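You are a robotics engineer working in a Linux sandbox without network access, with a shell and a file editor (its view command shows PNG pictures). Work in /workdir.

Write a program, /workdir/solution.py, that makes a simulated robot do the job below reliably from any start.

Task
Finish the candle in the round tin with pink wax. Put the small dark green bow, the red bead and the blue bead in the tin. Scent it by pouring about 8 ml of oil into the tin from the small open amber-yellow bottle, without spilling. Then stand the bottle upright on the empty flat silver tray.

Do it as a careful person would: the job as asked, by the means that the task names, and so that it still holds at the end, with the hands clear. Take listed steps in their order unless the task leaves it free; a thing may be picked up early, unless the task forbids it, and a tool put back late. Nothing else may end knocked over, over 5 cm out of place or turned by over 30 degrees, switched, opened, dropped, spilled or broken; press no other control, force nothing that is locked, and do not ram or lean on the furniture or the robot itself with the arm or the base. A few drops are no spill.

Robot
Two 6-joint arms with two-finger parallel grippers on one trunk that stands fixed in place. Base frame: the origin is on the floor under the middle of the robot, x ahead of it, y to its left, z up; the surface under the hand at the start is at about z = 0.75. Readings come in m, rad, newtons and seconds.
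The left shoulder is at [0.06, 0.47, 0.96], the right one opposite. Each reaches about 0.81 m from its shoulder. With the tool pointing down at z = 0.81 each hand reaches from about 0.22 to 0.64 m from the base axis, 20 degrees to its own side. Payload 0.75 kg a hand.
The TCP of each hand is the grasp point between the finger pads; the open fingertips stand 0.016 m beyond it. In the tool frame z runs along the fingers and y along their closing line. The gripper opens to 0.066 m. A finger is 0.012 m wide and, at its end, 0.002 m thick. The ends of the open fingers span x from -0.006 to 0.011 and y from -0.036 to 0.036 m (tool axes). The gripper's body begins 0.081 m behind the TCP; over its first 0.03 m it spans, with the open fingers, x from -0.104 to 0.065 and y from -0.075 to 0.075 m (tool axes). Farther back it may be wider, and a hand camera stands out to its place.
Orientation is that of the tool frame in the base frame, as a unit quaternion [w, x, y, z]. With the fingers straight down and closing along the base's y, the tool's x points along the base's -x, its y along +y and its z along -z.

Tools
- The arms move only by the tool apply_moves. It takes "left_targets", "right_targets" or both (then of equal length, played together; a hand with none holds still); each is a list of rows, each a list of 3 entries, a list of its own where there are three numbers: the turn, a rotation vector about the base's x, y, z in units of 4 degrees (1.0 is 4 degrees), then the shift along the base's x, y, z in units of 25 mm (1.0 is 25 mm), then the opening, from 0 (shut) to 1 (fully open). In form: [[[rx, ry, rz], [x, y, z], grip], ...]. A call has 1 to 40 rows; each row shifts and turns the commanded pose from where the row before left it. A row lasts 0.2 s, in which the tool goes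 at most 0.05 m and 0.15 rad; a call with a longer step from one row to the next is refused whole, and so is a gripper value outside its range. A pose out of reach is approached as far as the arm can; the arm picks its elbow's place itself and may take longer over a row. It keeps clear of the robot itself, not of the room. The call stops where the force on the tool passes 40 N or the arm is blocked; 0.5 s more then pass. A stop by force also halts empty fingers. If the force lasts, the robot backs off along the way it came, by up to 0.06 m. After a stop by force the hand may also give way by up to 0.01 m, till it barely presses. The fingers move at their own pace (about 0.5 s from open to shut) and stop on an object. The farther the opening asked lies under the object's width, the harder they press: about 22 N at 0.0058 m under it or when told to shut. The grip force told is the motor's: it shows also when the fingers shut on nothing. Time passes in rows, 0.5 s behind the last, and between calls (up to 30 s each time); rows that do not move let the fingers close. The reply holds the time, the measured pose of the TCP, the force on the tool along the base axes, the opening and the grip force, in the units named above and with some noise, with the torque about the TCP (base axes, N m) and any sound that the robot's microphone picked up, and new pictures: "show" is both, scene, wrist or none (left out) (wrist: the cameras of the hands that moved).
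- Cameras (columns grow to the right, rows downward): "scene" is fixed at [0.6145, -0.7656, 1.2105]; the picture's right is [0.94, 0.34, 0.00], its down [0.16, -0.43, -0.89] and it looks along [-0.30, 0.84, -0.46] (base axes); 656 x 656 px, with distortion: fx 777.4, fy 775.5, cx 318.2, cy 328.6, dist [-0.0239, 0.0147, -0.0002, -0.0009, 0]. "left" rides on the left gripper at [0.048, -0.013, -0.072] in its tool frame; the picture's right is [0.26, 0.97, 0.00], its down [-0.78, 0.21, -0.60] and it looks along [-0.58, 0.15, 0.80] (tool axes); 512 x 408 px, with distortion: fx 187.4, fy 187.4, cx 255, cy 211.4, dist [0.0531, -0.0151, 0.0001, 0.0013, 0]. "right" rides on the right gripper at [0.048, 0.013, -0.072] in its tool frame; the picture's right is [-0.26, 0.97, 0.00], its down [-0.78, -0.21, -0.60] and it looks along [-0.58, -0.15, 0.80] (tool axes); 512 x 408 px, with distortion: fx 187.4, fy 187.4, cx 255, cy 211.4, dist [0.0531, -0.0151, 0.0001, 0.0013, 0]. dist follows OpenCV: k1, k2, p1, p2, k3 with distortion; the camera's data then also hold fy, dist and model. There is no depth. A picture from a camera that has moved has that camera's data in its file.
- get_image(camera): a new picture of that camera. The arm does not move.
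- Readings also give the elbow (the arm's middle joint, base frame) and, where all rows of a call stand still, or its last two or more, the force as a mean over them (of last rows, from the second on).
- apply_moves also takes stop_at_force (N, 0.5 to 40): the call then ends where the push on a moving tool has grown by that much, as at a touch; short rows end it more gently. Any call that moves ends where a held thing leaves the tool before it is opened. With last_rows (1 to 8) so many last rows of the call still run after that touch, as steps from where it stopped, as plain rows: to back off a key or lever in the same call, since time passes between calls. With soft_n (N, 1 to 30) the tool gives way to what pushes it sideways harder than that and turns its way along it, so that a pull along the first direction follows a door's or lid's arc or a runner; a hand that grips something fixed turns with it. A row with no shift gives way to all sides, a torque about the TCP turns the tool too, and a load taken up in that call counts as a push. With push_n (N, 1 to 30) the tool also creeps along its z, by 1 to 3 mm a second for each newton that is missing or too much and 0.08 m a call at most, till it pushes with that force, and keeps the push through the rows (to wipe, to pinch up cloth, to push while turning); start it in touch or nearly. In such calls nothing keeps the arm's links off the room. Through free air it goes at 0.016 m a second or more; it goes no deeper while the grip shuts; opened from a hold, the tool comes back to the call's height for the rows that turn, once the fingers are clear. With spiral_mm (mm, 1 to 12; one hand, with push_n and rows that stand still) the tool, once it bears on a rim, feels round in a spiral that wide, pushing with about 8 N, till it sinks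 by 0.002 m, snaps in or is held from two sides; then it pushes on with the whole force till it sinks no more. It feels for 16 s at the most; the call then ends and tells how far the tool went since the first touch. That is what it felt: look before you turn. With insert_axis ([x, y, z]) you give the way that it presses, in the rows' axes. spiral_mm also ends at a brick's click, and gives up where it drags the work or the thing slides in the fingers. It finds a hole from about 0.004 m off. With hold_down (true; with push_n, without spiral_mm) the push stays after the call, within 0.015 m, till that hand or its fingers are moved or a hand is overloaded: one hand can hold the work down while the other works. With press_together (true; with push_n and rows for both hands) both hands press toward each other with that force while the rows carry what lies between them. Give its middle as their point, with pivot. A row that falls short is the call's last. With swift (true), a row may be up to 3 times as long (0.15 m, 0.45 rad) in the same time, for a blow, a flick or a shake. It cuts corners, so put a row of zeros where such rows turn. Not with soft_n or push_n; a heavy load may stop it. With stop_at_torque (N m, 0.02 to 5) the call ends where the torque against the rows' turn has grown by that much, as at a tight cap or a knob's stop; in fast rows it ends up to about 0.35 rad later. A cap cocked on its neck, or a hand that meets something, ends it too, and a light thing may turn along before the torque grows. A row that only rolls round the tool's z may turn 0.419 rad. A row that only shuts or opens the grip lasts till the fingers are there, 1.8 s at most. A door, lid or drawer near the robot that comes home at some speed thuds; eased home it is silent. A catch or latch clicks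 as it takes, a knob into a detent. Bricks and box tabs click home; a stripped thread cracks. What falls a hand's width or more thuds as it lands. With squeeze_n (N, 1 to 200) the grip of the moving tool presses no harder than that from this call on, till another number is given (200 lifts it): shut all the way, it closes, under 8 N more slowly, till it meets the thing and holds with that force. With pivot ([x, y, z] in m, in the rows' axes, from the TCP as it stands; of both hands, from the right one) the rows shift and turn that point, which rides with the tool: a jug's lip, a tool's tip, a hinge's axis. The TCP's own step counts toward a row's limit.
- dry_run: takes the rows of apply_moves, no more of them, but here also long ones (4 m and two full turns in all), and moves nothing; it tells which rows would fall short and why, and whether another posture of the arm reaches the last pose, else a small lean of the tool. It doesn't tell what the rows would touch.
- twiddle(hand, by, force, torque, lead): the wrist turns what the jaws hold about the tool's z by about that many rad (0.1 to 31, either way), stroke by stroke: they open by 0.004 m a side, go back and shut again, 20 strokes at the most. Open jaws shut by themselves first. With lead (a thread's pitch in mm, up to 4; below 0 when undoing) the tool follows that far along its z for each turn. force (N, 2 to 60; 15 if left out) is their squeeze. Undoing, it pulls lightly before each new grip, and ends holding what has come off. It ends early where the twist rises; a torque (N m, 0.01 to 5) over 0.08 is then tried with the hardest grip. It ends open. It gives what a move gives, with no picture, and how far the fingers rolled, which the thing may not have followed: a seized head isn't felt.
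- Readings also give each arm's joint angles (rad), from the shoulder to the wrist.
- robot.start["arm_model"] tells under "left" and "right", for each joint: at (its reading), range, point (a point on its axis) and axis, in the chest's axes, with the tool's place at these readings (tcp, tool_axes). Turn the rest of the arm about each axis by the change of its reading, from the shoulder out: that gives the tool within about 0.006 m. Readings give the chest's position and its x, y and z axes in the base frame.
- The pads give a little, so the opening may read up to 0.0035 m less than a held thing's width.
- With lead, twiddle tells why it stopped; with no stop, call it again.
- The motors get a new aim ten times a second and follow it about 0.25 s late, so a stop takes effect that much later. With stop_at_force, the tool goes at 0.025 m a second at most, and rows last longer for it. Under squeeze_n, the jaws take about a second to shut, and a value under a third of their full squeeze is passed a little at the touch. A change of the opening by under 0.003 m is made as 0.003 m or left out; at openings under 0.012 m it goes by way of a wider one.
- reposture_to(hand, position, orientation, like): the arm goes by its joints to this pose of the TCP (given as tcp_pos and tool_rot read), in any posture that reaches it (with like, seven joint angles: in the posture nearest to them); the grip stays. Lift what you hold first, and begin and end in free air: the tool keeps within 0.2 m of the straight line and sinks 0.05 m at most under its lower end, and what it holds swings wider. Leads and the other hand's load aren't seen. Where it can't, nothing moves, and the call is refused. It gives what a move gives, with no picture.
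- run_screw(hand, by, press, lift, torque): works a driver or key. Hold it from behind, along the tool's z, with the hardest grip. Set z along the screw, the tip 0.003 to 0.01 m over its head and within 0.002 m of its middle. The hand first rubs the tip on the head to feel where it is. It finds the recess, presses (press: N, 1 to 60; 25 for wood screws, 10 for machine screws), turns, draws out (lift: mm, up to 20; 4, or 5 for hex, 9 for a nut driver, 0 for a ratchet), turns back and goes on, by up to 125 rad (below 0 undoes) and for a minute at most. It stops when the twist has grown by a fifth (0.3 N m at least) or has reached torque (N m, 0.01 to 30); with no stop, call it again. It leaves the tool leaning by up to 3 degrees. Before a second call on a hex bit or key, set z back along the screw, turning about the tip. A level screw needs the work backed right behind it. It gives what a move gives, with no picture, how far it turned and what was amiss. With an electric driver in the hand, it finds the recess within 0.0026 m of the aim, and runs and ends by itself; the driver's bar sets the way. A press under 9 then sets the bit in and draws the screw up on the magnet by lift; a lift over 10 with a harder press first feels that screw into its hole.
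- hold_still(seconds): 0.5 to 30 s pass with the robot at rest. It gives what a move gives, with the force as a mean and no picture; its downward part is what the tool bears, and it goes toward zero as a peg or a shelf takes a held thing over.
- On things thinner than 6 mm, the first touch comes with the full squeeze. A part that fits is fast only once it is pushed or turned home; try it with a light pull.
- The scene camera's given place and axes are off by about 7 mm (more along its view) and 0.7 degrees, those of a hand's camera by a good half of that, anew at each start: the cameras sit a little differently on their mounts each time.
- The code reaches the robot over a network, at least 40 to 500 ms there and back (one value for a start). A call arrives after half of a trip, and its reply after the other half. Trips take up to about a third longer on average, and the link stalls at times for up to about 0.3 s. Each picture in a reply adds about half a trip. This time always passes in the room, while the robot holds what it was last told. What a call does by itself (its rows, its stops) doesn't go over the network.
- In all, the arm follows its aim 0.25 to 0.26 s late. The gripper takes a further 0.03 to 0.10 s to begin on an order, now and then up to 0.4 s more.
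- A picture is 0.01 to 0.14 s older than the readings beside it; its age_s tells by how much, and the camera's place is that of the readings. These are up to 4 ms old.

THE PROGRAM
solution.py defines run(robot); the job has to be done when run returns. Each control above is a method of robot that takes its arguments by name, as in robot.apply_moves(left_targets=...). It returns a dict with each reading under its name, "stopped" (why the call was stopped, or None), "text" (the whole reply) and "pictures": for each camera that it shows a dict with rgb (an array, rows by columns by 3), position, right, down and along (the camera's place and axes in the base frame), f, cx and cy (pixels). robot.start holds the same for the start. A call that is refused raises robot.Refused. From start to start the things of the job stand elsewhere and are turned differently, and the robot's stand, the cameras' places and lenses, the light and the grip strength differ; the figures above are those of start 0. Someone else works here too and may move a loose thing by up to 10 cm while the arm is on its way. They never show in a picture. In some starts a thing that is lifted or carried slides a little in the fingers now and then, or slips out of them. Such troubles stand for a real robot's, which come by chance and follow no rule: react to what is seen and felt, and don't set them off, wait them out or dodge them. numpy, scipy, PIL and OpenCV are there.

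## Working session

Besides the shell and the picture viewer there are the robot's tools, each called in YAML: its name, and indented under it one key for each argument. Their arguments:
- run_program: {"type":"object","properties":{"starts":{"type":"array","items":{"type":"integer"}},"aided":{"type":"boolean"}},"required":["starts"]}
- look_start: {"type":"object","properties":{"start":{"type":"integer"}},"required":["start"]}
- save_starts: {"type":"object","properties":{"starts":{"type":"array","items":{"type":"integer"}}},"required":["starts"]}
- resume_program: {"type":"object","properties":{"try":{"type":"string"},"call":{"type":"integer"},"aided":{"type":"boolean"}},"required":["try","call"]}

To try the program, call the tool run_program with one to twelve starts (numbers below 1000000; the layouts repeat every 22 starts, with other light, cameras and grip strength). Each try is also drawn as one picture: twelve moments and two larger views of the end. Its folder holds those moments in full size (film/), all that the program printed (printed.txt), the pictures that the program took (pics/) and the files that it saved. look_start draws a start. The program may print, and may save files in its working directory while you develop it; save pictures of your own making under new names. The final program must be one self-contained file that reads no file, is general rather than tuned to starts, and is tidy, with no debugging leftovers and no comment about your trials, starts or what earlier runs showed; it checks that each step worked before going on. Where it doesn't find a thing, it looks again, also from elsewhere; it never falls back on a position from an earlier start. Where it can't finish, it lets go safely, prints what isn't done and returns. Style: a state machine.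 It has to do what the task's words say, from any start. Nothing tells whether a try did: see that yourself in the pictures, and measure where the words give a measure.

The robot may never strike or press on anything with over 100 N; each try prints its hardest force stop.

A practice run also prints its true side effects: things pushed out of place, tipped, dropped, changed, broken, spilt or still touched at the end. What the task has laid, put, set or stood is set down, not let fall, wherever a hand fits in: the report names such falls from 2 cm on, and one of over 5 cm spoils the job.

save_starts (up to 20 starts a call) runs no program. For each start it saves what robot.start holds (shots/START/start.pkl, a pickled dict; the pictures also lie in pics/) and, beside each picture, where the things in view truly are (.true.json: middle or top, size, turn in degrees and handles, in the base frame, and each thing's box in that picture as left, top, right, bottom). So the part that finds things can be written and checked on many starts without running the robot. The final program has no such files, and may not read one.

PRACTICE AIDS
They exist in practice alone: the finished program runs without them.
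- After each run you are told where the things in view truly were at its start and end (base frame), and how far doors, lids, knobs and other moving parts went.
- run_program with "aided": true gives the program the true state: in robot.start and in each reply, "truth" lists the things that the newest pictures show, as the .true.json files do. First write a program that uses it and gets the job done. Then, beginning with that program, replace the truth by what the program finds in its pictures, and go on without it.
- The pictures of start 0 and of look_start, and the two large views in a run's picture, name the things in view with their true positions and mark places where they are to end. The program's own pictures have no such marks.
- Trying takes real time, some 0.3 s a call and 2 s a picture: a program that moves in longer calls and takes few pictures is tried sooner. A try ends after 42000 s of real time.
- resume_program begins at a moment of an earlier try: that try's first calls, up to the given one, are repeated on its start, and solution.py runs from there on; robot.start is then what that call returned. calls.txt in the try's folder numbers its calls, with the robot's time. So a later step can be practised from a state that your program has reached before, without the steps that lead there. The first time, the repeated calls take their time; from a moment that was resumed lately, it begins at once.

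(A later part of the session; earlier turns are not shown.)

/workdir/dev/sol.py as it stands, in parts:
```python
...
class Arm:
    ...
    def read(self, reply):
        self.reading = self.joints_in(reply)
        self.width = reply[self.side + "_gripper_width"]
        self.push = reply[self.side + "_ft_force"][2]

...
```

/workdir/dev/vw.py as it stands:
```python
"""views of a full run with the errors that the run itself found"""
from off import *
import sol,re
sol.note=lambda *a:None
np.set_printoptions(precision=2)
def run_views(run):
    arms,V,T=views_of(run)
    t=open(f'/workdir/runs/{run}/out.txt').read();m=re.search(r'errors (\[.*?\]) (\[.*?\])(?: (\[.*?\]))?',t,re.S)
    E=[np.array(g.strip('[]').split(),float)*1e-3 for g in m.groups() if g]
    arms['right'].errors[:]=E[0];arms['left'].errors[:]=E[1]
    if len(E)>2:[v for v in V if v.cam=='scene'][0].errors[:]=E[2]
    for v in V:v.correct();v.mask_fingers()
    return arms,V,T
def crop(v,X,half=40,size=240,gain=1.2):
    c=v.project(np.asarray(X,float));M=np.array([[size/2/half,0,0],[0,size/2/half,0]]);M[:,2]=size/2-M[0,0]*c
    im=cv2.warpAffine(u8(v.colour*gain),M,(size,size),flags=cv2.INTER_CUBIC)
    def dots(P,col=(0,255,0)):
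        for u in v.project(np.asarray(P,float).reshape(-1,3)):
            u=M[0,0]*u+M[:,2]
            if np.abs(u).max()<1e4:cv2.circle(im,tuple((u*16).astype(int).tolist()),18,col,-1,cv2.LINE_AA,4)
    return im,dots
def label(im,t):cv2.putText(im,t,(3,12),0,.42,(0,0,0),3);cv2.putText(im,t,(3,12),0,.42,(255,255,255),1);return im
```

View /workdir/viz/sheet.png

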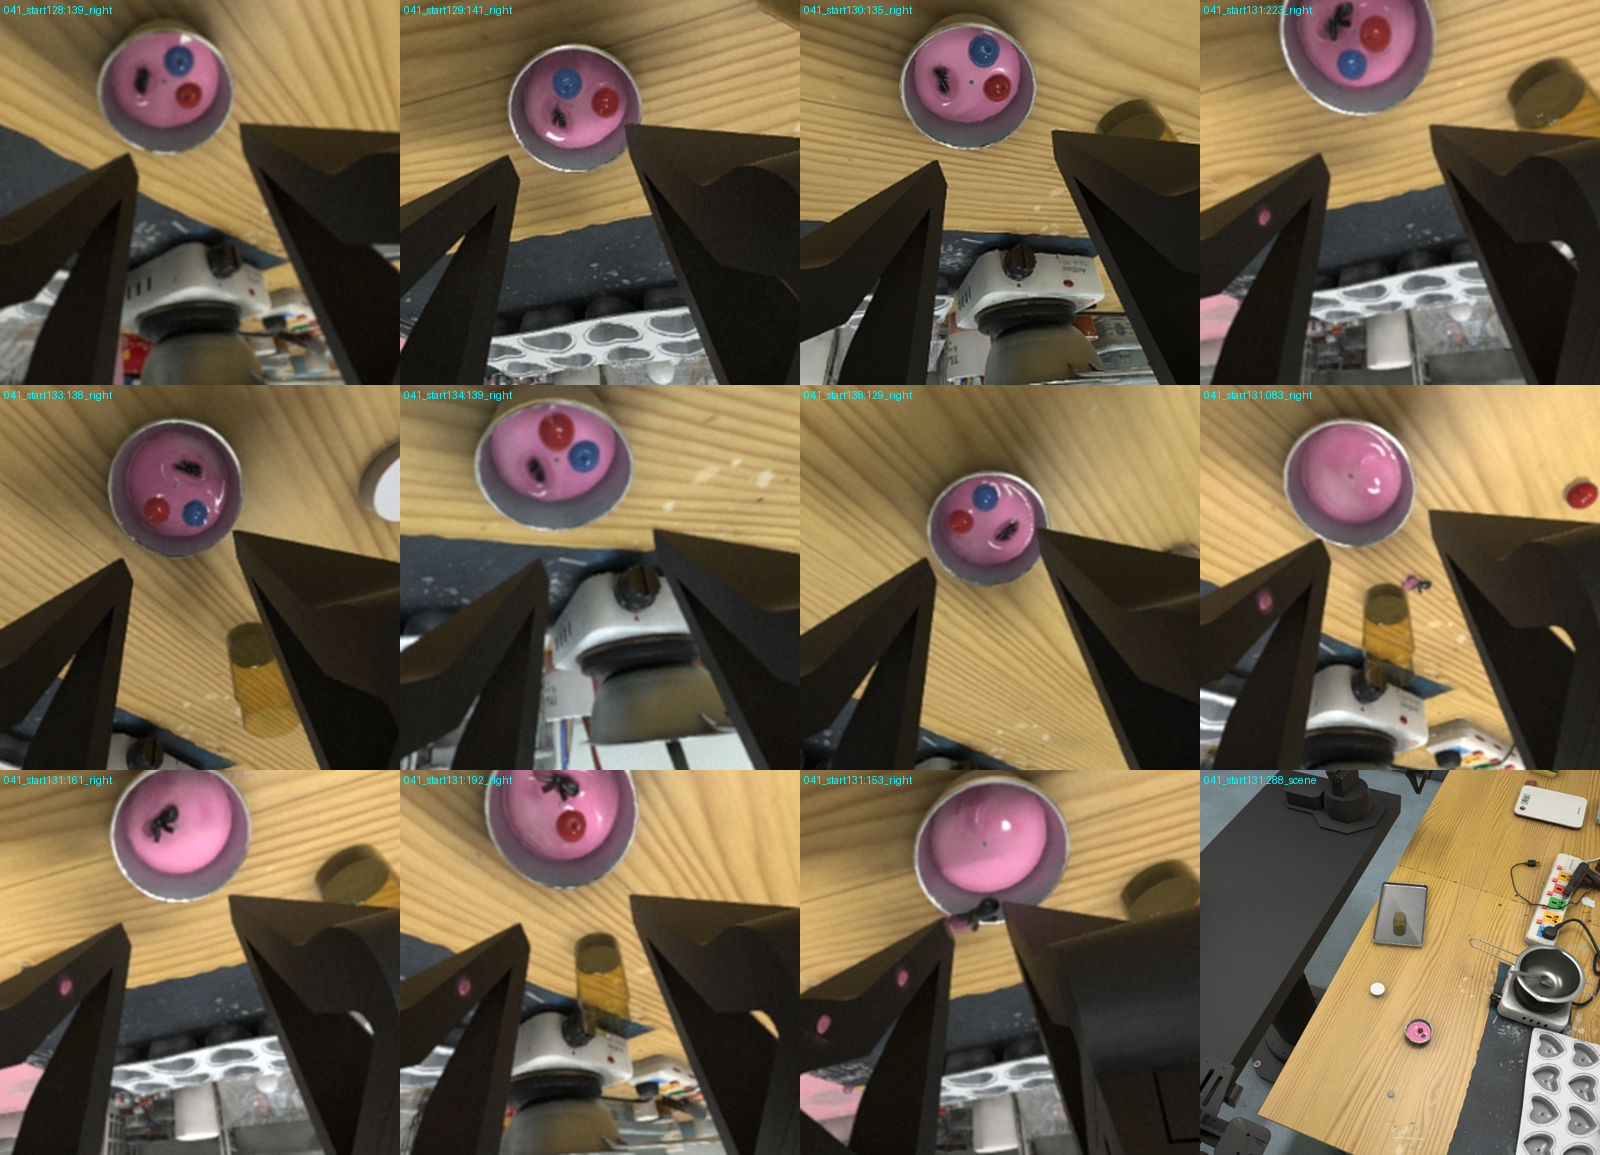

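```bash
cd /workdir; cat src/a_head.py; grep -n "def plan_drop" -A42 src/i_plan.py; cat dev/relstat.py; cat dev/use.sh; ls dev
```

```text
"""Finish a candle: put a bow and two beads in the tin, pour oil in, stand the bottle on the tray.

Lengths are in metres, angles in radians, volumes in millilitres, places in the base frame.
"""
import math
from dataclasses import dataclass

import cv2
import numpy as np
from scipy.optimize import least_squares
from scipy.spatial.transform import Rotation

TABLE = 0.75
UP = np.array([0.0, 0.0, 1.0])


class Trouble(Exception):
    """A step has not worked."""


# ---------------------------------------------------------------------------------------------
# Geometry

def rot(axis, angle):
    """Rotation matrices about x, y or z (0, 1, 2) for an array of angles."""
    angle = np.asarray(angle, float)
    i, j = (axis + 1) % 3, (axis + 2) % 3
    out = np.zeros(angle.shape + (3, 3))
    out[..., axis, axis] = 1
    out[..., i, i] = out[..., j, j] = np.cos(angle)
    out[..., j, i], out[..., i, j] = np.sin(angle), -np.sin(angle)
    return out


def turn(vector):
    return Rotation.from_rotvec(vector).as_matrix()


def turn_of(matrix):
    return Rotation.from_matrix(matrix).as_rotvec()


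def length(vectors):
    return np.linalg.norm(vectors, axis=-1)


def unit(vectors):
    return vectors / (length(vectors)[..., None] + 1e-12)


def level(heading):
    """Level unit vectors with these headings."""
    return rot(2, heading)[..., 0]


def lattice(xs, ys, zs):
    """All points with these coordinates, which are given in millimetres."""
    return np.array([(x, y, z) for x in xs for y in ys for z in zs]) * 1e-3


def tool_axes(heading, lean):
    """The tool with its closing line level and its fingers leaning from straight down to `heading`."""
    return rot(2, heading) @ rot(1, math.pi - np.asarray(lean))


97:def plan_drop(room, arm, name):
98-    """A plan to let a trinket go just over the wax, beside the wick and away from those that lie there.
99-
100-    The bow goes in crosswise, since it is too long to fit between the wick and the wall."""
101-    headings, leans, bearings = combine(HEADINGS[::2], TRINKET_LEANS, np.radians((-90, 90) if name == BOW else range(0, 360, 45)))
102-    offsets, axes = DROP_RADIUS * level(headings + bearings), tool_axes(headings, leans)
103-    gaps = [length((offsets - offset)[:, :2]) - KINDS[other].radius for other, offset in room.in_tin.items()]
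104-    liking = np.min(gaps + [np.full(len(offsets), 0.015)], axis=0) / 0.02 - 0.75 - 0.4 * leans ** 2
105-    poses = shifted(nipping([*room.places[TIN][:2], DROP_HEIGHT] + offsets, axes), axes, CARRY, withdrawal(name, axes))
106-    return best_plan(room, arm, poses, trinket_shell(name), (name, BENCH, TIN_INSIDE), liking)
107-
108-
109-def plan_stand(room, arm, hold):
110-    """A plan to stand the bottle on the tray, well inside its rim."""
111-    x, y = combine(np.linspace(-1, 1, 7), np.linspace(-1, 1, 3))
112-    offsets = np.c_[np.c_[x, y] * (TRAY_HALF - 0.04), 0 * x] @ rot(2, room.headings[TRAY]).T
113-    return plan_set(room, arm, BOTTLE, hold, [*room.places[TRAY][:2], TRAY_FLOOR] + offsets, -0.15 * (x ** 2 + y ** 2), (TRAY,))
114-
115-
116-def plan_pour(room, arm, hold, tilt):
117-    """A plan for the upright bottle beside the tin, such that a roll to that tilt brings its lip over the wax."""
118-    axes, plans = hold.standing(HEADINGS)[0], []
119-    for way in (1, -1):
120-        lip, onward = hold.lip(axes @ rot(2, way * hold.roll_for(tilt)))
121-        places = (room.places[TIN] - 0.001 * onward - lip) * [1, 1, 0] + (TABLE - (axes @ hold.foot)[:, 2:]) * UP + CARRY
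122-        rolled = axes[:, None] @ rot(2, way * np.linspace(0, hold.roll_for(math.radians(102)), 7))
123-        plans.append(best_plan(room, arm, (np.stack([places] * 7, 1), rolled), hold.shell(), (BOTTLE, TIN_INSIDE)))
124-        plans[-1].way = way
125-    return max(plans, key=lambda plan: plan.score)
126-
127-
"""true place of trinkets at release, against the tin and against the fingers"""
from vw import *
import sys
def loadlite(run):
    o=[];f=open(f'/workdir/runs/{run}/log.pkl','rb')
    while True:
        try:e=pickle.load(f)
        except Exception:break
        if not isinstance(e,dict):return []
        e['r']['pictures']=list(e['r']['pictures']);o.append(e)
    return o
for d in sorted(glob.glob('/workdir/runs/%s_*'%sys.argv[1])):
    if not os.path.exists(d+'/log.pkl'):continue
    run=os.path.basename(d);L=loadlite(run)
    for name in (BOW,RED_BEAD,BLUE_BEAD):
        idx=[i for i,e in enumerate(L) if e['tag']=='drop:'+name]
        op=[i for i in idx if L[i]['name']=='apply_moves' and max(L[i]['r']['left_grasp_force'],L[i]['r']['right_grasp_force'])<3]
        if not op:continue
        i=op[0];e=[e for e in L[:i] if e['name']=='apply_moves'][-1];r=e['r'];side='left' if r['left_grasp_force']>3 else 'right'
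        def rel(e):
            t={t['name']:t for t in e['r'].get('truth') or []}
            b,n=t.get(TN[name]),t.get(TN[TIN])
            if not(b and n):return None
            return (np.array(b['centre'])-[*n['centre'][:2],.75])*1e3
        o,o2=rel(e),rel(L[i])
        if o is None:continue
        q=r[side+'_tool_rot'];R=Rotation.from_quat([*q[1:],q[0]]).as_matrix()
        y=unit(R[:,1]*[1,1,0]);x=np.cross(y,[0,0,-1])
        print(run,name[:4],side[0],'lean %2d'%np.degrees(math.acos(-R[2,2])),'x %5.1f y %5.1f r %4.1f z %4.1f'%(o@x,o@y,length(o[:2]),o[2]),'-> r %.0f'%length(o2[:2]) if o2 is not None else '')
# usage: sh use.sh [config text]
cd /workdir; sh dev/mk.sh; python3 - "$1" <<'P'
import sys
open('/workdir/solution.py','w').write(open('/workdir/dev/wrapper.py').read().replace('#CONFIG',sys.argv[1]))
P
__pycache__
an1.py
an2.py
an3.py
an4.py
an5.py
arm0.py
b1.py
b2.py
b3.py
b4.py
base.py
bowfalse.py
bowrest.py
brief.py
cache
cal.pkl
cand_039.py
cand_041.py
cmd.py
cov.py
cover.py
cover2.py
cover3.py
cover4.py
crops.py
doses.py
droploop.py
dropviews.py
ed.py
fallback_021.py
fallback_029.py
final.py
final_solution.py
fing.py
fing2.py
fing3.pkl
fing3.py
g1.py
g2.py
g3.py
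g4.py
g5.py
hist.py
holdcmp.py
kin.py
map.npz
mk.sh
mkmap.py
nips.py
off.py
oil.py
oilset.py
ov.py
ov2.py
ov3.py
ov4.py
ov5.py
ov6.py
ov7.py
ov8.py
ov9.py
picv.py
plot.py
pnp0.py
pt.py
pv.py
rec.py
reg.py
regauge.py
rel.py
relall.pkl
relall.py
relseq.py
relstat.py
rt.py
sheet.py
sol.py
st.py
sub.py
svcache.py
svev.py
svev2.py
svopt.py
t1.py
t10.py
t11.py
t12.py
t2.py
t3.py
t4.py
t5.py
t6.py
t7.py
t8.py
t9.py
tab.py
tinmove.py
tk.py
tk2.py
tk3.py
touch.py
touch2.py
tr.py
use.sh
v1.py
vw.py
waxset.py
wrapper.py
```

```bash
cd /workdir; cat src/b_arm.py
```

```text
# ---------------------------------------------------------------------------------------------
# Arms

UPPER_ARM, FOREARM, HAND = np.array([0.0596, 0.0, 0.3]), 0.3, 0.1997
JOINT_LOW = np.array([-2.9, -1.5, 0.8, -2.9, 0.22, -2.9])      # clear of stops and singular postures
JOINT_HIGH = np.array([2.9, 1.18, 2.95, 2.9, 2.1, 2.9])
RESERVE = np.array([0.1, 0.03, 0.15, 0.1, 0.08, 0.1])           # what short moves may use beyond that
SLACK = np.array([2.5, 18, 9, 5, 5, 7]) * 1e-3                  # how far a joint trails its aim
FULL_OPENING = 0.066
FRICTION = 8.0                                                  # the most newtons that a free descent reads as a push


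class Arm:
    """One arm. A posture is six true joint angles; `errors` holds what the readings lack."""

    def __init__(self, robot, side):
        self.robot, self.side = robot, side
        self.mirror = 1 if side == "right" else -1
        self.errors = np.zeros(15)      # joint offsets, shift of the shoulder, turn and shift of the camera
        self.mount = np.zeros(3)        # that last shift as the fingertips show it
        self.opening = FULL_OPENING
        self.read(robot.start)
        place, axes = self.pose
        if length(turn_of(axes @ tool_axes(0, 0).T)) < 0.03:
            axes = tool_axes(0, 0)      # it has been told to point straight down and only sags
        self.aim, self.play = self.solve(place, axes), np.zeros(6)

    def joints_in(self, reply):
        m = self.mirror
        return np.array(reply[self.side + "_joint angles"])[[0, 1, 3, 4, 5, 6]] * [m, 1, 1, m, 1, m]

    def read(self, reply):
        self.reading = self.joints_in(reply)
        self.width = reply[self.side + "_gripper_width"]
        self.push = reply[self.side + "_ft_force"][2]

    @property
    def shoulder(self):
        return np.array([0.06, -0.47 * self.mirror, 0.96]) + self.errors[6:9]

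    @property
    def posture(self):
        return self.reading + self.errors[:6]

    @property
    def pose(self):
        return self.forward(self.posture)

    def links(self, q):
        """Elbow, wrist and tool axes of postures."""
        axes = rot(2, q[..., 0]) @ rot(1, q[..., 1])
        elbow = self.shoulder + axes @ UPPER_ARM
        axes = axes @ rot(1, q[..., 2])
        wrist = elbow + FOREARM * axes[..., 2]
        return elbow, wrist, axes @ rot(2, q[..., 3]) @ rot(1, q[..., 4]) @ rot(2, q[..., 5])

    def forward(self, q):
        _, wrist, axes = self.links(q)
        return wrist + HAND * axes[..., 2], axes

    def solve(self, place, axes):
        """Postures for tool poses, within the joints' ranges or not."""
        x, y, z = np.moveaxis(place - HAND * axes[..., 2] - self.shoulder, -1, 0)
        upper, kink = length(UPPER_ARM), math.atan2(UPPER_ARM[0], UPPER_ARM[2])
        cosine = (x * x + y * y + z * z - upper ** 2 - FOREARM ** 2) / (2 * upper * FOREARM)
        bend = np.arccos(np.clip(cosine, -1, 1))
        waist = np.arctan2(y, x)
        pitch = np.arctan2(np.hypot(x, y), z) - np.arctan2(FOREARM * np.sin(bend), upper + FOREARM * np.cos(bend))
        w = np.swapaxes(rot(2, waist) @ rot(1, pitch + bend), -1, -2) @ axes
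        return np.stack([waist, pitch - kink, bend + kink, np.arctan2(w[..., 1, 2], w[..., 0, 2]),
                         np.arccos(np.clip(w[..., 2, 2], -1, 1)), np.arctan2(w[..., 2, 1], -w[..., 2, 0])], -1)

    def inverse(self, place, axes, reserve=0.0):
        """Postures for tool poses; NaN where there is none."""
        q = self.solve(place, axes)
        return np.where(((q > JOINT_LOW - reserve) & (q < JOINT_HIGH + reserve)).all(-1, keepdims=True), q, np.nan)

    def way(self, start, goal):
        """Postures between two: with the tool on a straight line where it can be, else with the joints."""
        places, axes = self.forward(np.array([start, goal]))
        swing = turn_of(axes[1] @ axes[0].T)
        share = np.linspace(0, 1, 3 + int(max(length(places[1] - places[0]) / 0.01, np.abs(goal - start).max() / 0.06)))[1:-1, None]
        between = self.inverse(places[0] + share * (places[1] - places[0]), turn(share * swing) @ axes[0])
        path = np.vstack([start, between, goal])
        return path if np.abs(np.diff(path, axis=0)).max() < 0.25 else np.linspace(start, goal, len(path))

    def posture_at(self, place, axes):
        posture = self.inverse(place, axes, RESERVE)
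        if np.isnan(posture).any():
            raise Trouble(f"the {self.side} arm does not reach there")
        return posture

    def slide(self, place, axes, speed=0.06):
        """Move straight to a pose near by."""
        self.follow(self.way(self.posture, self.posture_at(place, axes)), speed)

    def follow(self, path, speed=0.15, spin=0.45, **options):
        """Move through postures, leading each joint by its slack."""
        steps = np.maximum(length(np.diff(self.forward(path)[0], axis=0)) / speed,
                           np.abs(np.diff(path, axis=0)).sum(1) / 2 / spin)
        steps = np.maximum(steps, np.abs(np.diff(path, axis=0)).max(1) / spin)
        clock = np.r_[0, np.cumsum(steps + 1e-9)]
        times = np.linspace(0, clock[-1], 2 + int(clock[-1] / 0.2))
        postures = np.stack([np.interp(times, clock, joint) for joint in path.T], -1)
        sag, lead, aims = self.aim - self.play - self.posture, self.play, []
        for before, after in zip(postures, postures[1:]):
            lead = np.clip(lead + SLACK * (after - before) / 0.001, -SLACK, SLACK)
            aims.append(after + sag + lead)
        self.send(aims, **options)

    def settle(self, place, axes, within=0.0015, tries=4):
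        """Close in on a pose near by; returns the distance left."""
        for _ in range(tries):
            now, now_axes = self.pose
            goal = self.inverse(place, now_axes if length(turn_of(axes @ now_axes.T)) < 0.02 else axes, RESERVE)
            if length(place - now) < within or np.isnan(goal).any():
                break
            gap = goal - self.posture
            worth = np.abs(gap) > np.array([1, 1, 1.5, 4, 3, 6]) * 1e-3
            self.send([self.aim + np.where(worth, 0.85 * gap + np.sign(gap) * SLACK - self.play, -self.play / 2)])
        return length(place - self.pose[0])

    def touch(self, place, axes):
        """Lower the tool to a pose where it meets something, and take the push off again; returns the height of that."""
        sag = self.aim - self.play - self.posture
        self.slide(place - 0.002 * UP, axes, 0.025)
        for _ in range(2):
            if self.push < FRICTION and self.pose[0][2] > place[2] + 0.001:
                self.settle(place - 0.002 * UP, axes, tries=1)
        height = self.pose[0][2]
        self.send([self.posture + sag - self.play / 2])
        self.play = np.clip(self.aim - sag - self.posture, -SLACK, SLACK)
        return height

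    def roll(self, angle, spin):
        """Turn the last joint alone."""
        self.send(self.aim + np.outer(np.linspace(0, angle, 2 + int(abs(angle) / spin / 0.2))[1:], np.eye(6)[5]))

    def wait(self, seconds):
        self.send([self.aim] * round(seconds / 0.2))

    def grip(self, opening, **options):
        self.opening = opening
        self.send([self.aim] * 4, **options)

    def send(self, aims, **options):
        """Give the motors these aims, a row each."""
        aims = np.vstack([self.aim, aims])
        places, axes = self.forward(aims)
        turns = turn_of(axes[1:] @ np.swapaxes(axes[:-1], 1, 2))
        rows = []
        for swing, shift in zip(turns, np.diff(places, axis=0)):
            parts = 1 + int(max(length(swing) / 0.145, length(shift) / 0.048))
            rows += [[(np.degrees(swing) / 4 / parts).tolist(), (shift / 0.025 / parts).tolist(),
                      self.opening / FULL_OPENING]] * parts
        before = self.reading
        for first in range(0, len(rows), 40):
            reply = self.robot.apply_moves(**{self.side + "_targets": rows[first:first + 40]}, **options)
            self.read(reply)
            if reply["stopped"]:
                self.aim, self.play = self.reading.copy(), np.zeros(6)
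                raise Trouble(f"the {self.side} arm stopped: {reply['stopped']}")
        moved = self.reading - before
        self.play = np.clip(self.play + aims[-1] - self.aim - moved, -SLACK, SLACK)
        self.play = np.where(np.abs(moved) > 0.015, np.sign(aims[-1] - aims[max(-4, -len(aims))]) * SLACK, self.play)
        self.aim = aims[-1]
```

```bash
cd /workdir; sed -n 1,96p src/i_plan.py; cat dev/droploop.py; cat dev/wrapper.py; head -30 dev/relall.py; ls runs | sed 's/_start.*//' | uniq -c | tr '\n' ' '
```

```text
# ---------------------------------------------------------------------------------------------
# Choosing the tool's poses

TRINKETS = (BOW, RED_BEAD, BLUE_BEAD)
HEADINGS = np.radians(np.arange(-180, 180, 15))
TRINKET_LEANS = np.radians([0, 10, 20, 30, 40])
TRINKET_OPENING = 0.038
NIP = np.array([0.004, 0, 0.011])       # where in the tool frame a trinket is held
CARRY = 0.045 * UP                      # things are carried low, just over the tin
NIP_SHORT = 0.002                       # the hand hangs lower than it reads, so a trinket is this much nearer than it looks
DROP_HEIGHT = WAX_LEVEL + 0.011         # of the fingertips as they let a trinket go: just clear of the wick
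DROP_RADIUS = 0.0112                    # midway between the wick and the tin's wall


@dataclass
class Plan:
    """A pose of the tool; false if it can't be had."""
    score: float
    place: np.ndarray
    axes: np.ndarray
    way: int = 0                # of the roll that pours
    lifts: tuple = (CARRY,)     # the shifts, from that pose, by which a thing is taken up

    def __bool__(self):
        return bool(self.score > -np.inf)


def combine(*values):
    """All combinations of the values, as one array for each."""
    indices = np.indices([len(v) for v in values]).reshape(len(values), -1)
    return [np.asarray(v)[i] for v, i in zip(values, indices)]


def nipping(foot, axes):
    """The TCP's place with the fingertips on the level of `foot` and the nip over it."""
    depth = -(axes @ FINGER_OUTLINE[1:3].T)[..., 2, :].min(-1)
    return foot - (axes @ NIP) * [1, 1, 0] + depth[..., None] * UP


def trinket_shell(name):
    """Points on the hand and around the trinket in it."""
    return np.vstack([hand_shell(0.02), NIP + 0.002 * UP + KINDS[name].radius * level(np.arange(8) * math.pi / 4)])


def withdrawal(name, axes):
    """The shift that takes the open hand clear of a thing."""
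    return -0.07 * axes[..., 2] if name == BOTTLE else 0.06 * UP


def shifted(places, axes, *offsets):
    """Rows of poses: each pose, and then that pose moved by each of the offsets."""
    return np.stack([places] + [places + offset for offset in offsets], 1), np.stack([axes] * (1 + len(offsets)), 1)


def best_plan(room, arm, poses, shell, but, liking=0.0):
    """The first pose of the best row of poses; of equals, the nearest to the arm's own."""
    places, axes = poses
    change = np.nan_to_num(np.abs(arm.inverse(places[:, 0], axes[:, 0]) - arm.posture).max(-1))
    scores = room.rate(arm, places, axes, shell, but) + liking - 0.04 * change + axes[:, 0, :, 1] @ room.whim
    return Plan(scores.max(), places[scores.argmax(), 0], axes[scores.argmax(), 0])


def plan_grasp(room, arm, foot):
    """A plan to take the bottle and lift it, or to draw it out the way the hand came where something hangs over it."""
    axes, offsets = PLAIN_HOLD.standing(np.radians(np.arange(-180, 180, 5)))
    back, shell, ease = withdrawal(BOTTLE, axes), hand_shell(FULL_OPENING), 0.01 * UP
    lifting = best_plan(room, arm, shifted(foot + offsets, axes, CARRY, back / 2, back), shell, (BOTTLE,))
    drawing = best_plan(room, arm, shifted(foot + offsets, axes, ease, back / 2, back),
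                        np.vstack([shell, PLAIN_HOLD.shell()]), (BOTTLE, BENCH), -0.2)
    drawing.lifts = (ease, withdrawal(BOTTLE, drawing.axes))
    return max(lifting, drawing, key=lambda plan: plan.score)


def plan_take(room, arm, name, foot):
    if name == BOTTLE:
        return plan_grasp(room, arm, foot)
    headings, leans = combine(HEADINGS, TRINKET_LEANS)
    axes = tool_axes(headings, leans)
    liking = -0.4 * leans ** 2 - (name == BOW) * np.sin(headings - room.headings[name]) ** 2
    poses = shifted(nipping(foot, axes), axes, withdrawal(name, axes) / 2, withdrawal(name, axes))
    return best_plan(room, arm, poses, hand_shell(TRINKET_OPENING), (name, BENCH), liking)


def plan_set(room, arm, name, hold, feet, liking, but=()):
    """A plan to set a thing down with its foot on one of `feet`."""
    if name == BOTTLE:
        headings, index = combine(HEADINGS, np.arange(len(feet)))
        axes, offsets = hold.standing(headings)
        places, shell, liking = feet[index] + offsets, np.vstack([hand_shell(FULL_OPENING), hold.shell()]), liking[index]
    else:
        headings, leans, index = combine(HEADINGS[::2], TRINKET_LEANS, np.arange(len(feet)))
        axes = tool_axes(headings, leans)
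        places, shell, liking = nipping(feet[index], axes), trinket_shell(name), liking[index] - 0.4 * leans ** 2
    return best_plan(room, arm, shifted(places, axes, CARRY, withdrawal(name, axes)), shell, (name, BENCH, *but), liking)


"""dev only: drop the bow into the tin again and again"""
import sol,math,numpy as np
from sol import *
def patch(job,N=60,pick=None,name=BOW,extra=0.007):
    rng=np.random.default_rng(int(abs(job.arms[0].reading.sum())*1e4))
    TN={BOW:'green resin bow',RED_BEAD:'red glass bead',BLUE_BEAD:'blue glass bead'}
    def tr(n):
        for _ in range(2):
            t={t['name']:t for t in job.robot.last['truth']}
            if n in t:return t[n]
            job.robot.get_image(camera='scene' if _ else job.arm.side)
        t={t['name']:t for t in job.robot.last['truth']}
        return t.get(n)
    def rel():
        b,n=tr(TN[name]),tr('candle tin')
        if not b:return 'lost',1e9
        o=(np.array(b['centre'])-[*n['centre'][:2],.75])*1e3
        return 'r %4.1f z %4.1f tilt %3d rad %3d'%(length(o[:2]),o[2],b['tilt'],abs((b['yaw']-np.degrees(math.atan2(o[1],o[0]))+90)%180-90)),length(o[:2])
    def poses(heads,leans,foot):
        arm=job.arm;h,l=combine(heads,leans);ax=tool_axes(h,l);pl=nipping(foot,ax)
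        q=arm.inverse(pl,ax);q2=arm.inverse(pl+.05*UP,ax)
        cost=np.abs(q-arm.posture).max(-1)*.2+l+0*q2.sum(-1)
        if np.isnan(cost).all():return None
        i=np.nanargmin(cost);return pl[i],ax[i]
    def loop():
        arm,room=job.arm,job.room
        off=room.places[TIN]-[*tr('candle tin')['centre'][:2],TABLE]
        n=0;miss=0
        while n<N and miss<12:
            try:
                if not job.holding:
                    b=tr(TN[name]);c=np.array(b['centre']);tin=np.array(tr('candle tin')['centre']);room.places[TIN]=np.r_[tin[:2],TABLE]+off
                    inside=length((c-tin)[:2])<.025
                    foot=np.r_[c[:2],TABLE+.0045*inside]+off
                    yaw=math.radians(b['yaw'])+rng.normal(0,.1+.1*miss)
                    pa=poses([yaw,yaw+math.pi],np.radians([0,10,20,30]),foot)
                    if pa is None:miss+=1;continue
                    pl,ax=pa;arm.opening=.02 if inside else .038
                    arm.slide(arm.pose[0]*[1,1,0]+.81*UP,arm.pose[1],.1)
                    arm.follow(arm.way(arm.posture,arm.posture_at(pl+.04*UP,ax)),.15,.7)
                    arm.settle(pl+.04*UP,ax,.002);arm.slide(pl+.01*UP,ax);arm.settle(pl+.01*UP,ax,.002,2);arm.touch(pl,ax)
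                    arm.grip(0,squeeze_n=15);arm.slide(pl+.04*UP,ax)
                    if arm.width<.003 or tr(TN[name])['centre'][2]<.775:
                        miss+=1;sol.note('miss',arm.width,rel());arm.grip(.02);continue
                    job.holding=True
                miss=0
                tin=np.array(tr('candle tin')['centre']);room.places[TIN]=np.r_[tin[:2],TABLE]+off
                r,ang,z=pick(rng)
                y=arm.pose[1][:,1];h=math.atan2(y[1],y[0])-math.pi/2
                lean0=math.acos(min(1,-arm.pose[1][2,2]))
                spot=np.r_[room.places[TIN][:2],WAX_LEVEL+z]+r*level(h+ang)
                pa=poses([h],[rng.choice(np.radians([0,10,20,20,30,40]))],spot) or poses([h],np.radians([0,10,20,30,40]),spot)
                pl,ax=pa
                arm.follow(arm.way(arm.posture,arm.posture_at(pl+.02*UP,ax)),.1);arm.settle(pl+.02*UP,ax,.002)
                arm.slide(pl,ax);arm.settle(pl,ax,.003)
                a,w=rel(),arm.width;job.open_hand(arm.width+extra);b=rel();arm.slide(pl+.045*UP,ax);c=rel()
                n+=1
                sol.note('DROP',n,'plan %.0f %4.0f w %.1f'%(r*1e3,np.degrees(ang),w*1e3),'|',a[0],'|',b[0],'|',c[0],'| tin moved %.0f'%(length((np.array(tr('candle tin')['centre'])-tin))*1e3),'FLUNG' if c[1]>25 else '')
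                if c[1]>1e8:break
            except Trouble as e:
                sol.note('TROUBLE',e);miss+=1;job.make_safe()
        return None
    job.drop=loop
import sys
sys.path.insert(0,'/workdir/dev')
import sol, numpy as np, time, pickle, os
from rec import Rec
np.set_printoptions(precision=2,suppress=True,linewidth=200)
RESUME=None
def patch(job):pass
#CONFIG
def run(robot):
    robot=Rec(robot);f=open('out.txt','w',buffering=1);t0=time.process_time();states={}
    def note(*a):
        if a[0]=='==':
            robot.tag=a[1]+':'+str(a[2])
            states.setdefault(robot.n,pickle.dumps((a[1],{k:v for k,v in job.__dict__.items() if k not in('robot','arms','arm') and not callable(v)},[{k:v for k,v in x.__dict__.items() if k!='robot'} for x in job.arms],job.arms.index(job.arm))))
            pickle.dump(states,open('states.pkl','wb'))
        print(*a,*(['call',robot.n,'cpu %.0f'%(time.process_time()-t0)] if a[0]=='==' else []),file=f)
        if a[0]=='  POUR' and robot.start.get('truth'):
            t={t['name']:t for t in robot.get_image(camera='scene')['truth']}
            b,n=t.get('yellow fragrance oil bottle'),t.get('candle tin')
            if b and n:
                arm=job.arm;p,R=arm.pose;ax=R@job.hold.axis;h=sol.unit(ax*[1,1,0]);c=np.array(b['centre'])
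                lip=c+ax*sol.BOTTLE_HEIGHT/2-[0,0,sol.NECK_RADIUS];d=lip-n['centre']
                print('  TRUE tilt',b['tilt'],'lip onward %.1f aside %.1f over rim %.1f'%(d@h*1e3,np.cross(h,d)[2]*1e3,(lip[2]-.776)*1e3),file=f)
    sol.note=note
    if RESUME:robot.start={**robot.start,'pictures':{}}
    job=sol.Job(robot)
    if RESUME:
        name,d,arms,i=pickle.loads(pickle.load(open(f'/workdir/runs/{RESUME[0]}/states.pkl','rb'))[RESUME[1]])
        job.__dict__.update(d);job.arm=job.arms[i]
        for a,x in zip(job.arms,arms):a.__dict__.update(x)
        def resumed():
            del job.survey;return getattr(job,name)
        job.survey=resumed
    patch(job);job.run()
from vw import *
import sys
def loadlite(run):
    o=[];f=open(f'/workdir/runs/{run}/log.pkl','rb')
    while True:
        try:e=pickle.load(f)
        except Exception:break
        if not isinstance(e,dict):return []
        e['r']['pictures']=list(e['r']['pictures']);o.append(e)
    return o
out=[]
for d in sorted(glob.glob('/workdir/runs/0*')):
    if not os.path.exists(d+'/log.pkl'):continue
    run=os.path.basename(d);L=loadlite(run)
    M=[e for e in L if e['name']=='apply_moves']
    for a,b in zip(M,M[1:]):
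        if not b['tag'].startswith('drop:'):continue
        name=b['tag'][5:];r,r2=a['r'],b['r']
        for side in('left','right'):
            if r[side+'_grasp_force']>3 and r2[side+'_grasp_force']<3 and r2[side+'_gripper_width']>r[side+'_gripper_width']+.002:
                def rel(r):
                    t={t['name']:t for t in r.get('truth') or []}
                    b,n=t.get(TN[name]),t.get(TN[TIN])
                    return None if not(b and n) else (np.array(b['centre'])-[*n['centre'][:2],.75])*1e3
                o,o2=rel(r),rel(r2)
                if o is None:continue
                q=r[side+'_tool_rot'];R=Rotation.from_quat([*q[1:],q[0]]).as_matrix()
                y=unit(R[:,1]*[1,1,0]);x=np.cross(y,[0,0,-1])
                out.append(dict(run=run,name=name,lean=np.degrees(math.acos(-R[2,2])),x=o@x,y=o@y,z=o[2],w=r[side+'_gripper_width']*1e3,w2=r2[side+'_gripper_width']*1e3,f=r[side+'_grasp_force'],dt=r2['t']-r['t'],r2=None if o2 is None else length(o2[:2]),z2=None if o2 is None else o2[2],kw={k:v for k,v in b.get('k',b.get('kw',{})).items() if 'targets' not in k}))
pickle.dump(out,open('relall.pkl','wb'))
      1 003       2 004       1 005       1 006       1 007      12 008       2 009       2 010       1 011       2 012       6 013       1 014       8 015       1 016       8 017      12 018       8 019      12 020      12 021       2 022       1 023       1 024       2 025       1 026       1 027      12 028      12 029       1 030       1 031       8 032       1 033       1 034       1 035       1 036       1 037       6 038      12 039       3 040      12 041 
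```

```bash
cd /workdir; sed -n 1,90p src/g_room.py; sed -n '60,80p' runs/041_start131/calls.txt; python3 - <<'E'
import re
for run in ('041_start127','041_start131'):
    L=open(f'/workdir/runs/{run}/calls.txt').read().splitlines()
    print(L[:3])
    import glob,os
    pics=sorted(os.path.basename(p)[:-4] for p in glob.glob(f'/workdir/runs/{run}/pics/*.png'))[3:]
    g=[l for l in L if 'get_image' in l]
    print([(a.split()[0],b) for a,b in zip(g,pics)][18:70])
E
```

```text
# ---------------------------------------------------------------------------------------------
# What stands where, and ways past it

BENCH, POT, TIN_INSIDE = "bench", "pot", "inside of the tin"
MARGIN = 0.02       # the gap kept where there is room for it


# Points on the hand in the tool frame: finger rail, camera, motor housing; and on one finger.
HAND_SHELL = np.vstack(
    [lattice((-32, 0, 32), range(-75, 76, 25), (-81, -110)), lattice((40, 66), (-35, 0, 35), (-66, -100))]
    + [lattice([x], (-27, 0, 27), [z]) for x, z in ((-60, -85), (-84, -95), (-108, -105), (-128, -125), (-110, -150), (-60, -150))])
FINGER_SHELL = np.vstack([lattice(xs, (0, thick), [z]) for z, xs, thick in (
    (16, (-1, 9), 2), (8, (-4, 11), 6), (0, (-7, 12), 9), (-15, (-14, 14), 18), (-30, (-20, 17), 26),
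    (-45, (-27, 20), 30), (-60, (-32, 22), 32))])
LINK_RADIUS = 0.04


def hand_shell(opening):
    finger = FINGER_SHELL + [0, opening / 2, 0]
    return np.vstack([HAND_SHELL, finger, finger * [1, -1, 1]])


def solid(place, top, radius=0.0, half=(0, 0), heading=0.0, bottom=0.0, hollow=False):
    """An upright prism whose plan is a rectangle grown by `radius`; if hollow, only its wall."""
    return (*place[:2], heading, *half, radius, bottom, top, hollow)


class Room:
    """The places of the things' feet and their headings, and the checks of postures against them."""

    def __init__(self):
        self.places, self.headings = {}, {}
        self.in_tin = {}        # the trinkets there, each with its offset from the tin's middle
        self.random = np.random.default_rng(0)
        self.whim = np.zeros(3)     # a liking for some headings, so that a step that has failed is tried another way

    def solids(self, but):
        known = {name: place for name, place in self.places.items() if name not in but}
        found = [solid((0, 0), 0.85, half=(0.19, 1))]       # the robot's own stand
        if BENCH not in but:
            found.append(solid((0, 0), TABLE, half=(2, 2)))
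        for name, place in known.items():
            if name == TIN:
                found.append(solid(place, TABLE + TIN_HEIGHT, TIN_RADIUS - 0.001, hollow=TIN_INSIDE in but))
            elif name == BOTTLE:
                found.append(solid(place, place[2] + BOTTLE_HEIGHT, BOTTLE_RADIUS))
            elif name == TRAY:
                found.append(solid(place, TABLE + TRAY_HEIGHT, half=TRAY_HALF, heading=self.headings[TRAY]))
            elif name == POT:       # with its hot plate, its handle, and the clutter behind and beside it
                heading = self.headings[POT]
                found += [solid(place, TABLE + 0.15, 0.105),
                          solid(place + level(heading) * HANDLE_END / 2, HANDLE_LEVEL + 0.01, 0.018,
                                (HANDLE_END / 2 - 0.018, 0), heading, HANDLE_LEVEL - 0.008),
                          solid(place + [0.48, 0, 0], TABLE + 0.1, half=(0.5, 1)),
                          solid(place + [0, 0.4, 0], TABLE + 0.04, half=(0.08, 0.26))]
            else:
                found.append(solid(place, place[2] + KINDS[name].height, KINDS[name].radius))
        return np.array(found, np.float32).T

    def gaps(self, arm, postures, shell, but=()):
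        """The gap between the arm and each solid, for each posture; `shell` is the hand with its load."""
        elbow, wrist, axes = arm.links(postures)
        tcp = wrist + HAND * axes[..., 2]
        links = [wrist + share * (end - wrist) for end, shares in ((tcp, (0.15, 0.3)), (elbow, np.arange(0, 1, 0.12))) for share in shares]
        points = np.concatenate([tcp[:, None] + shell @ np.swapaxes(axes, 1, 2), np.stack(links, 1)], 1)
        px, py, pz = np.moveaxis(points, -1, 0).astype(np.float32)[..., None]
        x, y, heading, half_x, half_y, radius, bottom, top, hollow = self.solids(but)
        along = np.abs((px - x) * np.cos(heading) + (py - y) * np.sin(heading)) - half_x
        aside = np.abs((py - y) * np.cos(heading) - (px - x) * np.sin(heading)) - half_y
        flat = np.hypot(along.clip(0), aside.clip(0)) + np.maximum(along, aside).clip(None, 0) - radius
        flat, high = np.where(hollow > 0, np.abs(flat), flat), np.maximum(pz - top, bottom - pz)
        gaps = np.hypot(flat.clip(0), high.clip(0)) + np.maximum(flat, high).clip(None, 0)
        gaps[:, len(shell):] -= LINK_RADIUS
        return gaps.min(1)

    def rate(self, arm, places, axes, shell, but=()):
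        """How roomy and easy each row of tool poses is: 1 at best, -inf where it can't be done."""
        postures = arm.inverse(places, axes)
        possible = np.flatnonzero(np.abs(np.diff(postures, axis=1)).max((1, 2)) < 0.7)
        scores = np.full(len(places), -np.inf)
        for part in np.array_split(possible, 1 + len(possible) // 50) if len(possible) else ():
            q = postures[part]
            gap = self.gaps(arm, q.reshape(-1, 6), shell, but).reshape(len(part), -1).min(1)
            strain = ((1 - np.minimum(q - JOINT_LOW, JOINT_HIGH - q) / 0.3).clip(0) ** 2).sum(-1).max(-1)
            scores[part] = np.where(gap > 0.001, np.sqrt(gap.clip(0, MARGIN) / MARGIN) - 0.5 * strain, -np.inf)
        return scores

    def route(self, arm, goal, shell, rise, upright=None):
        """Postures from the arm's own to `goal`, with gaps that widen away from both ends if they can.

60 107.0 s apply_moves
61 107.8 s apply_moves
62 108.8 s apply_moves
63 109.6 s apply_moves
64 110.3 s apply_moves
65 112.4 s apply_moves
66 113.7 s apply_moves
67 116.2 s apply_moves
68 116.3 s get_image
69 121.3 s apply_moves
70 125.5 s apply_moves
71 125.6 s get_image
72 127.2 s apply_moves
73 127.3 s get_image
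74 130.3 s apply_moves
75 130.4 s get_image
76 132.6 s apply_moves
77 132.7 s get_image
78 135.5 s apply_moves
79 135.6 s get_image
80 138.8 s apply_moves
['1 2.8 s apply_moves', '2 5.4 s apply_moves', '3 5.5 s get_image']
[('40', '051_scene'), ('41', '052_scene'), ('43', '054_right'), ('45', '057_right'), ('46', '058_scene'), ('52', '065_left'), ('54', '068_left'), ('56', '070_left'), ('58', '073_left'), ('60', '075_left'), ('62', '078_left'), ('64', '080_left'), ('66', '083_left'), ('69', '087_right'), ('71', '089_right'), ('73', '091_right'), ('75', '094_right'), ('77', '096_right'), ('79', '098_right'), ('81', '101_right'), ('83', '103_right'), ('85', '106_right'), ('87', '108_right'), ('89', '110_scene'), ('90', '111_scene'), ('92', '113_right'), ('95', '116_right'), ('97', '119_right'), ('102', '124_scene'), ('104', '126_right'), ('111', '134_right'), ('112', '135_scene'), ('114', '137_right'), ('117', '140_right'), ('119', '142_right'), ('124', '148_scene'), ('126', '150_right'), ('138', '163_right'), ('139', '164_scene'), ('141', '166_right'), ('145', '170_right'), ('147', '172_right'), ('152', '178_scene'), ('154', '180_right'), ('164', '191_right'), ('170', '198_left'), ('172', '200_left'), ('174', '202_left'), ('176', '204_left'), ('178', '206_left'), ('180', '208_left'), ('182', '211_left')]
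['1 3.4 s apply_moves', '2 5.4 s apply_moves', '3 5.5 s get_image']
[('40', '051_scene'), ('41', '052_scene'), ('43', '055_right'), ('46', '058_right'), ('50', '062_right'), ('55', '068_scene'), ('57', '070_right'), ('68', '083_right'), ('71', '087_left'), ('73', '089_left'), ('75', '092_left'), ('77', '094_left'), ('79', '096_left'), ('81', '099_left'), ('83', '101_left'), ('85', '104_left'), ('88', '108_right'), ('90', '110_right'), ('92', '112_right'), ('94', '114_right'), ('96', '117_right'), ('98', '119_right'), ('100', '121_right'), ('102', '124_right'), ('104', '126_right'), ('106', '128_right'), ('108', '131_scene'), ('109', '132_scene'), ('111', '134_right'), ('113', '136_right'), ('117', '141_right'), ('127', '151_scene'), ('129', '153_right'), ('137', '161_right'), ('138', '162_scene'), ('140', '164_right'), ('145', '169_right'), ('150', '174_right'), ('158', '183_scene'), ('160', '185_right'), ('167', '192_right'), ('168', '193_scene'), ('170', '195_right'), ('173', '198_right'), ('176', '201_right'), ('182', '207_scene'), ('184', '209_right'), ('197', '223_right'), ('198', '224_scene'), ('200', '226_right'), ('205', '231_right'), ('208', '234_right')]
```

```bash
cd /workdir; cat > solution.py <<'E'
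import numpy as np
def show(robot,tag,cam='right'):
    r=robot.get_image(camera=cam)
    t={x['name']:x for x in r.get('truth') or []}
    n=t.get('candle tin')
    print(tag,'t',r.get('t'),'tcp',r.get('right_tcp_pos'),'w',r.get('right_gripper_width'),'F',r.get('right_ft_force'),'g',r.get('right_grasp_force'))
    if n:print('   tin',n['centre'],n.get('tilt'))
    for k in ('green resin bow','red glass bead','blue glass bead'):
        if k in t and n:print('   ',k,np.round((np.array(t[k]['centre'])-[*n['centre'][:2],.75])*1e3,1),t[k].get('tilt'),t[k].get('yaw'))
def run(robot):
    s=robot.start
    print({k:v for k,v in s.items() if k.startswith('right')})
    w=s['right_gripper_width']
    show(robot,'before');show(robot,'before','scene')
    z=[0,0,0]
    r=robot.apply_moves(right_targets=[[z,z,(w+.006)/.066]]*4);print(r['text'])
    show(robot,'open');show(robot,'open','scene')
    r=robot.apply_moves(right_targets=[[z,[0,0,.45],(w+.006)/.066]]*4);print(r['text'])
    show(robot,'up');show(robot,'up','scene')
E
```

```text
(no output)
```

resume_program:
  try: "041_start127"
  call: 160
  aided: true

```text
start 127: the program ran to its end; ended at 272 s after 8 calls; force stops 0; side effects: none; picture: runs/042_start127/film.png
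truly, at the start (base frame, m): green resin bow middle [0.384, -0.289, 0.752], turned 176.0 degrees; candle tin middle [0.587, -0.189, 0.763], turned -11.0 degrees; red glass bead middle [0.317, -0.228, 0.757], turned -132.0 degrees; blue glass bead middle [0.574, -0.286, 0.757], turned -35.0 degrees; yellow fragrance oil bottle middle [0.568, -0.06, 0.783], turned 11.0 degrees; cooling tray middle [0.474, 0.094, 0.756], turned 88.0 degrees; yellow fragrance oil bottle cap middle [0.36, -0.09, 0.757], turned -90.0 degrees; hot plate dial middle [0.625, -0.021, 0.778], turned to 0.0 degrees (shut 0.0, open 243.0); steel stirring spoon middle [0.678, 0.011, 0.858], turned 28.0 degrees; white glass bead middle [0.48, -0.31, 0.757], turned -90.0 degrees; steel melting pot middle [0.669, 0.029, 0.85], turned -97.0 degrees; hot plate middle [0.71, 0.016, 0.785], turned -91.0 degrees; blue socket button middle [0.676, 0.242, 0.781], slid to -0.0 (shut 0.0, open 0.003); hot plate plug middle [0.712, 0.22, 0.791], turned -95.0 degrees
truly, at the end (base frame, m): green resin bow middle [0.571, -0.19, 0.757], turned 91.0 degrees; candle tin middle [0.584, -0.189, 0.763], turned -13.0 degrees; red glass bead middle [0.578, -0.203, 0.761], turned 167.0 degrees; yellow fragrance oil bottle middle [0.568, -0.06, 0.783], turned 11.0 degrees; cooling tray middle [0.474, 0.094, 0.756], turned 88.0 degrees; white glass bead middle [0.48, -0.31, 0.757], turned -90.0 degrees; hot plate dial middle [0.625, -0.021, 0.778], turned to 0.0 degrees (shut 0.0, open 243.0); silicone heart mould middle [0.806, -0.204, 0.766], turned -86.0 degrees; tweezers leaf middle [0.655, -0.399, 0.755], turned to -0.0 degrees (shut 6.0, open 0.0); steel tweezers middle [0.668, -0.408, 0.754], turned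 1.0 degrees; steel stirring spoon middle [0.678, 0.011, 0.858], turned 28.0 degrees; hot plate middle [0.71, 0.016, 0.785], turned -91.0 degrees; steel melting pot middle [0.669, 0.029, 0.85], turned -97.0 degrees; yellow fragrance oil bottle cap middle [0.36, -0.09, 0.757], turned -90.0 degrees; yellow glass bead middle [0.825, -0.391, 0.756], turned -70.0 degrees; green glass bead middle [0.813, -0.413, 0.756], turned -10.0 degrees
truly, parts that move: hot plate dial turns from 0 (shut) to 243 (open) degrees: 0 at the start, 0 to 0 on the way, 0 at the end; blue socket button slides from 0 (shut) to 3 (open) mm: -0 at the start, -0 to -0 on the way, -0 at the end; tweezers leaf turns from 6 (shut) to 0 (open) degrees: -0 at the start, -0 to -0 on the way, -0 at the end
763] 0
    green resin bow [-13.   0.   6.] 0 91.0
    red glass bead [ -6. -13.  10.] 73 168.0
    blue glass bead [10. -1. 32.] 20 -170.0
t: 269.4
left_tcp_pos: [0.2915, 0.4464, 1.0064]
left_tool_rot: [0.004, 0.0, 1.0, -0.02]
left_ft_force: [0.2, -0.4, -0.1]
left_mean force: [0.35, -0.01, -0.31]
left_ft_torque: [0.01, -0.02, 0.01]
left_gripper_width: 0.0659
left_grasp_force: 0.1
left_joint angles: [0.068, -0.41, 0.0, 2.159, 0.04, 1.382, 0.059]
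left_elbow: [-0.0052, 0.474, 1.259]
right_tcp_pos: [0.5942, -0.1917, 0.7914]
right_tool_rot: [0.172, -0.016, 0.985, -0.02]
right_ft_force: [-20.4, -14.4, 1.8]
right_mean force: [-21.44, -14.06, 2.7]
right_ft_torque: [0.33, -0.26, 0.1]
right_gripper_width: 0.0184
right_grasp_force: 0.2
right_joint angles: [0.548, 0.899, 0.0, 1.086, -0.267, 0.892, 0.656]
right_elbow: [0.2922, -0.328, 1.0999]
right joints allow a turn about the tool's z of: [2.269, -3.665]
chest position: [-0.0001, -0.0001, 0.9601]
chest axes: [[1.0, 0.0, 0.0], [0.0, 1.0, 0.0], [0.0, 0.0, 1.0]]
open t None tcp None w None F None g None
   tin [0.584, -0.189, 0.763] 0
    green resin bow [-13.  -1.   7.] 1 91.0
    red glass bead [ -6. -14.  11.] 73 167.0
    blue glass bead [143.  77.   7.] 146 79.0
open t None tcp None w None F None g None
   tin [0.584, -0.189, 0.763] 0
    green resin bow [-13.  -1.   7.] 1 91.0
    red glass bead [ -6. -14.  11.] 73 167.0
t: 271.4
left_tcp_pos: [0.2915, 0.4464, 1.0064]
left_tool_rot: [0.004, 0.0, 1.0, -0.02]
left_ft_force: [0.6, 0.0, -0.3]
left_ft_torque: [0.01, 0.0, -0.02]
left_gripper_width: 0.0659
left_grasp_force: 0.0
left_joint angles: [0.068, -0.41, 0.0, 2.159, 0.04, 1.382, 0.059]
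left_elbow: [-0.0052, 0.474, 1.259]
right_tcp_pos: [0.59, -0.1946, 0.8095]
right_tool_rot: [0.156, -0.017, 0.987, -0.03]
right_ft_force: [-4.4, -2.5, -9.0]
right_ft_torque: [0.15, -0.3, 0.08]
right_gripper_width: 0.0184
right_grasp_force: 0.0
right_joint angles: [0.548, 0.876, 0.0, 1.058, -0.253, 0.979, 0.63]
right_elbow: [0.2889, -0.3301, 1.106]
right joints allow a turn about the tool's z of: [2.443, -3.665]
chest position: [-0.0001, -0.0001, 0.9601]
chest axes: [[1.0, 0.0, 0.0], [0.0, 1.0, 0.0], [0.0, 0.0, 1.0]]
up t None tcp None w None F None g None
   tin [0.584, -0.189, 0.763] 0
    green resin bow [-13.  -1.   7.] 1 91.0
    red glass bead [ -6. -14.  11.] 73 167.0
up t None tcp None w None F None g None
   tin [0.584, -0.189, 0.763] 0
    green resin bow [-13.  -1.   7.] 1 91.0
    red glass bead [ -6. -14.  11.] 73 167.0
```

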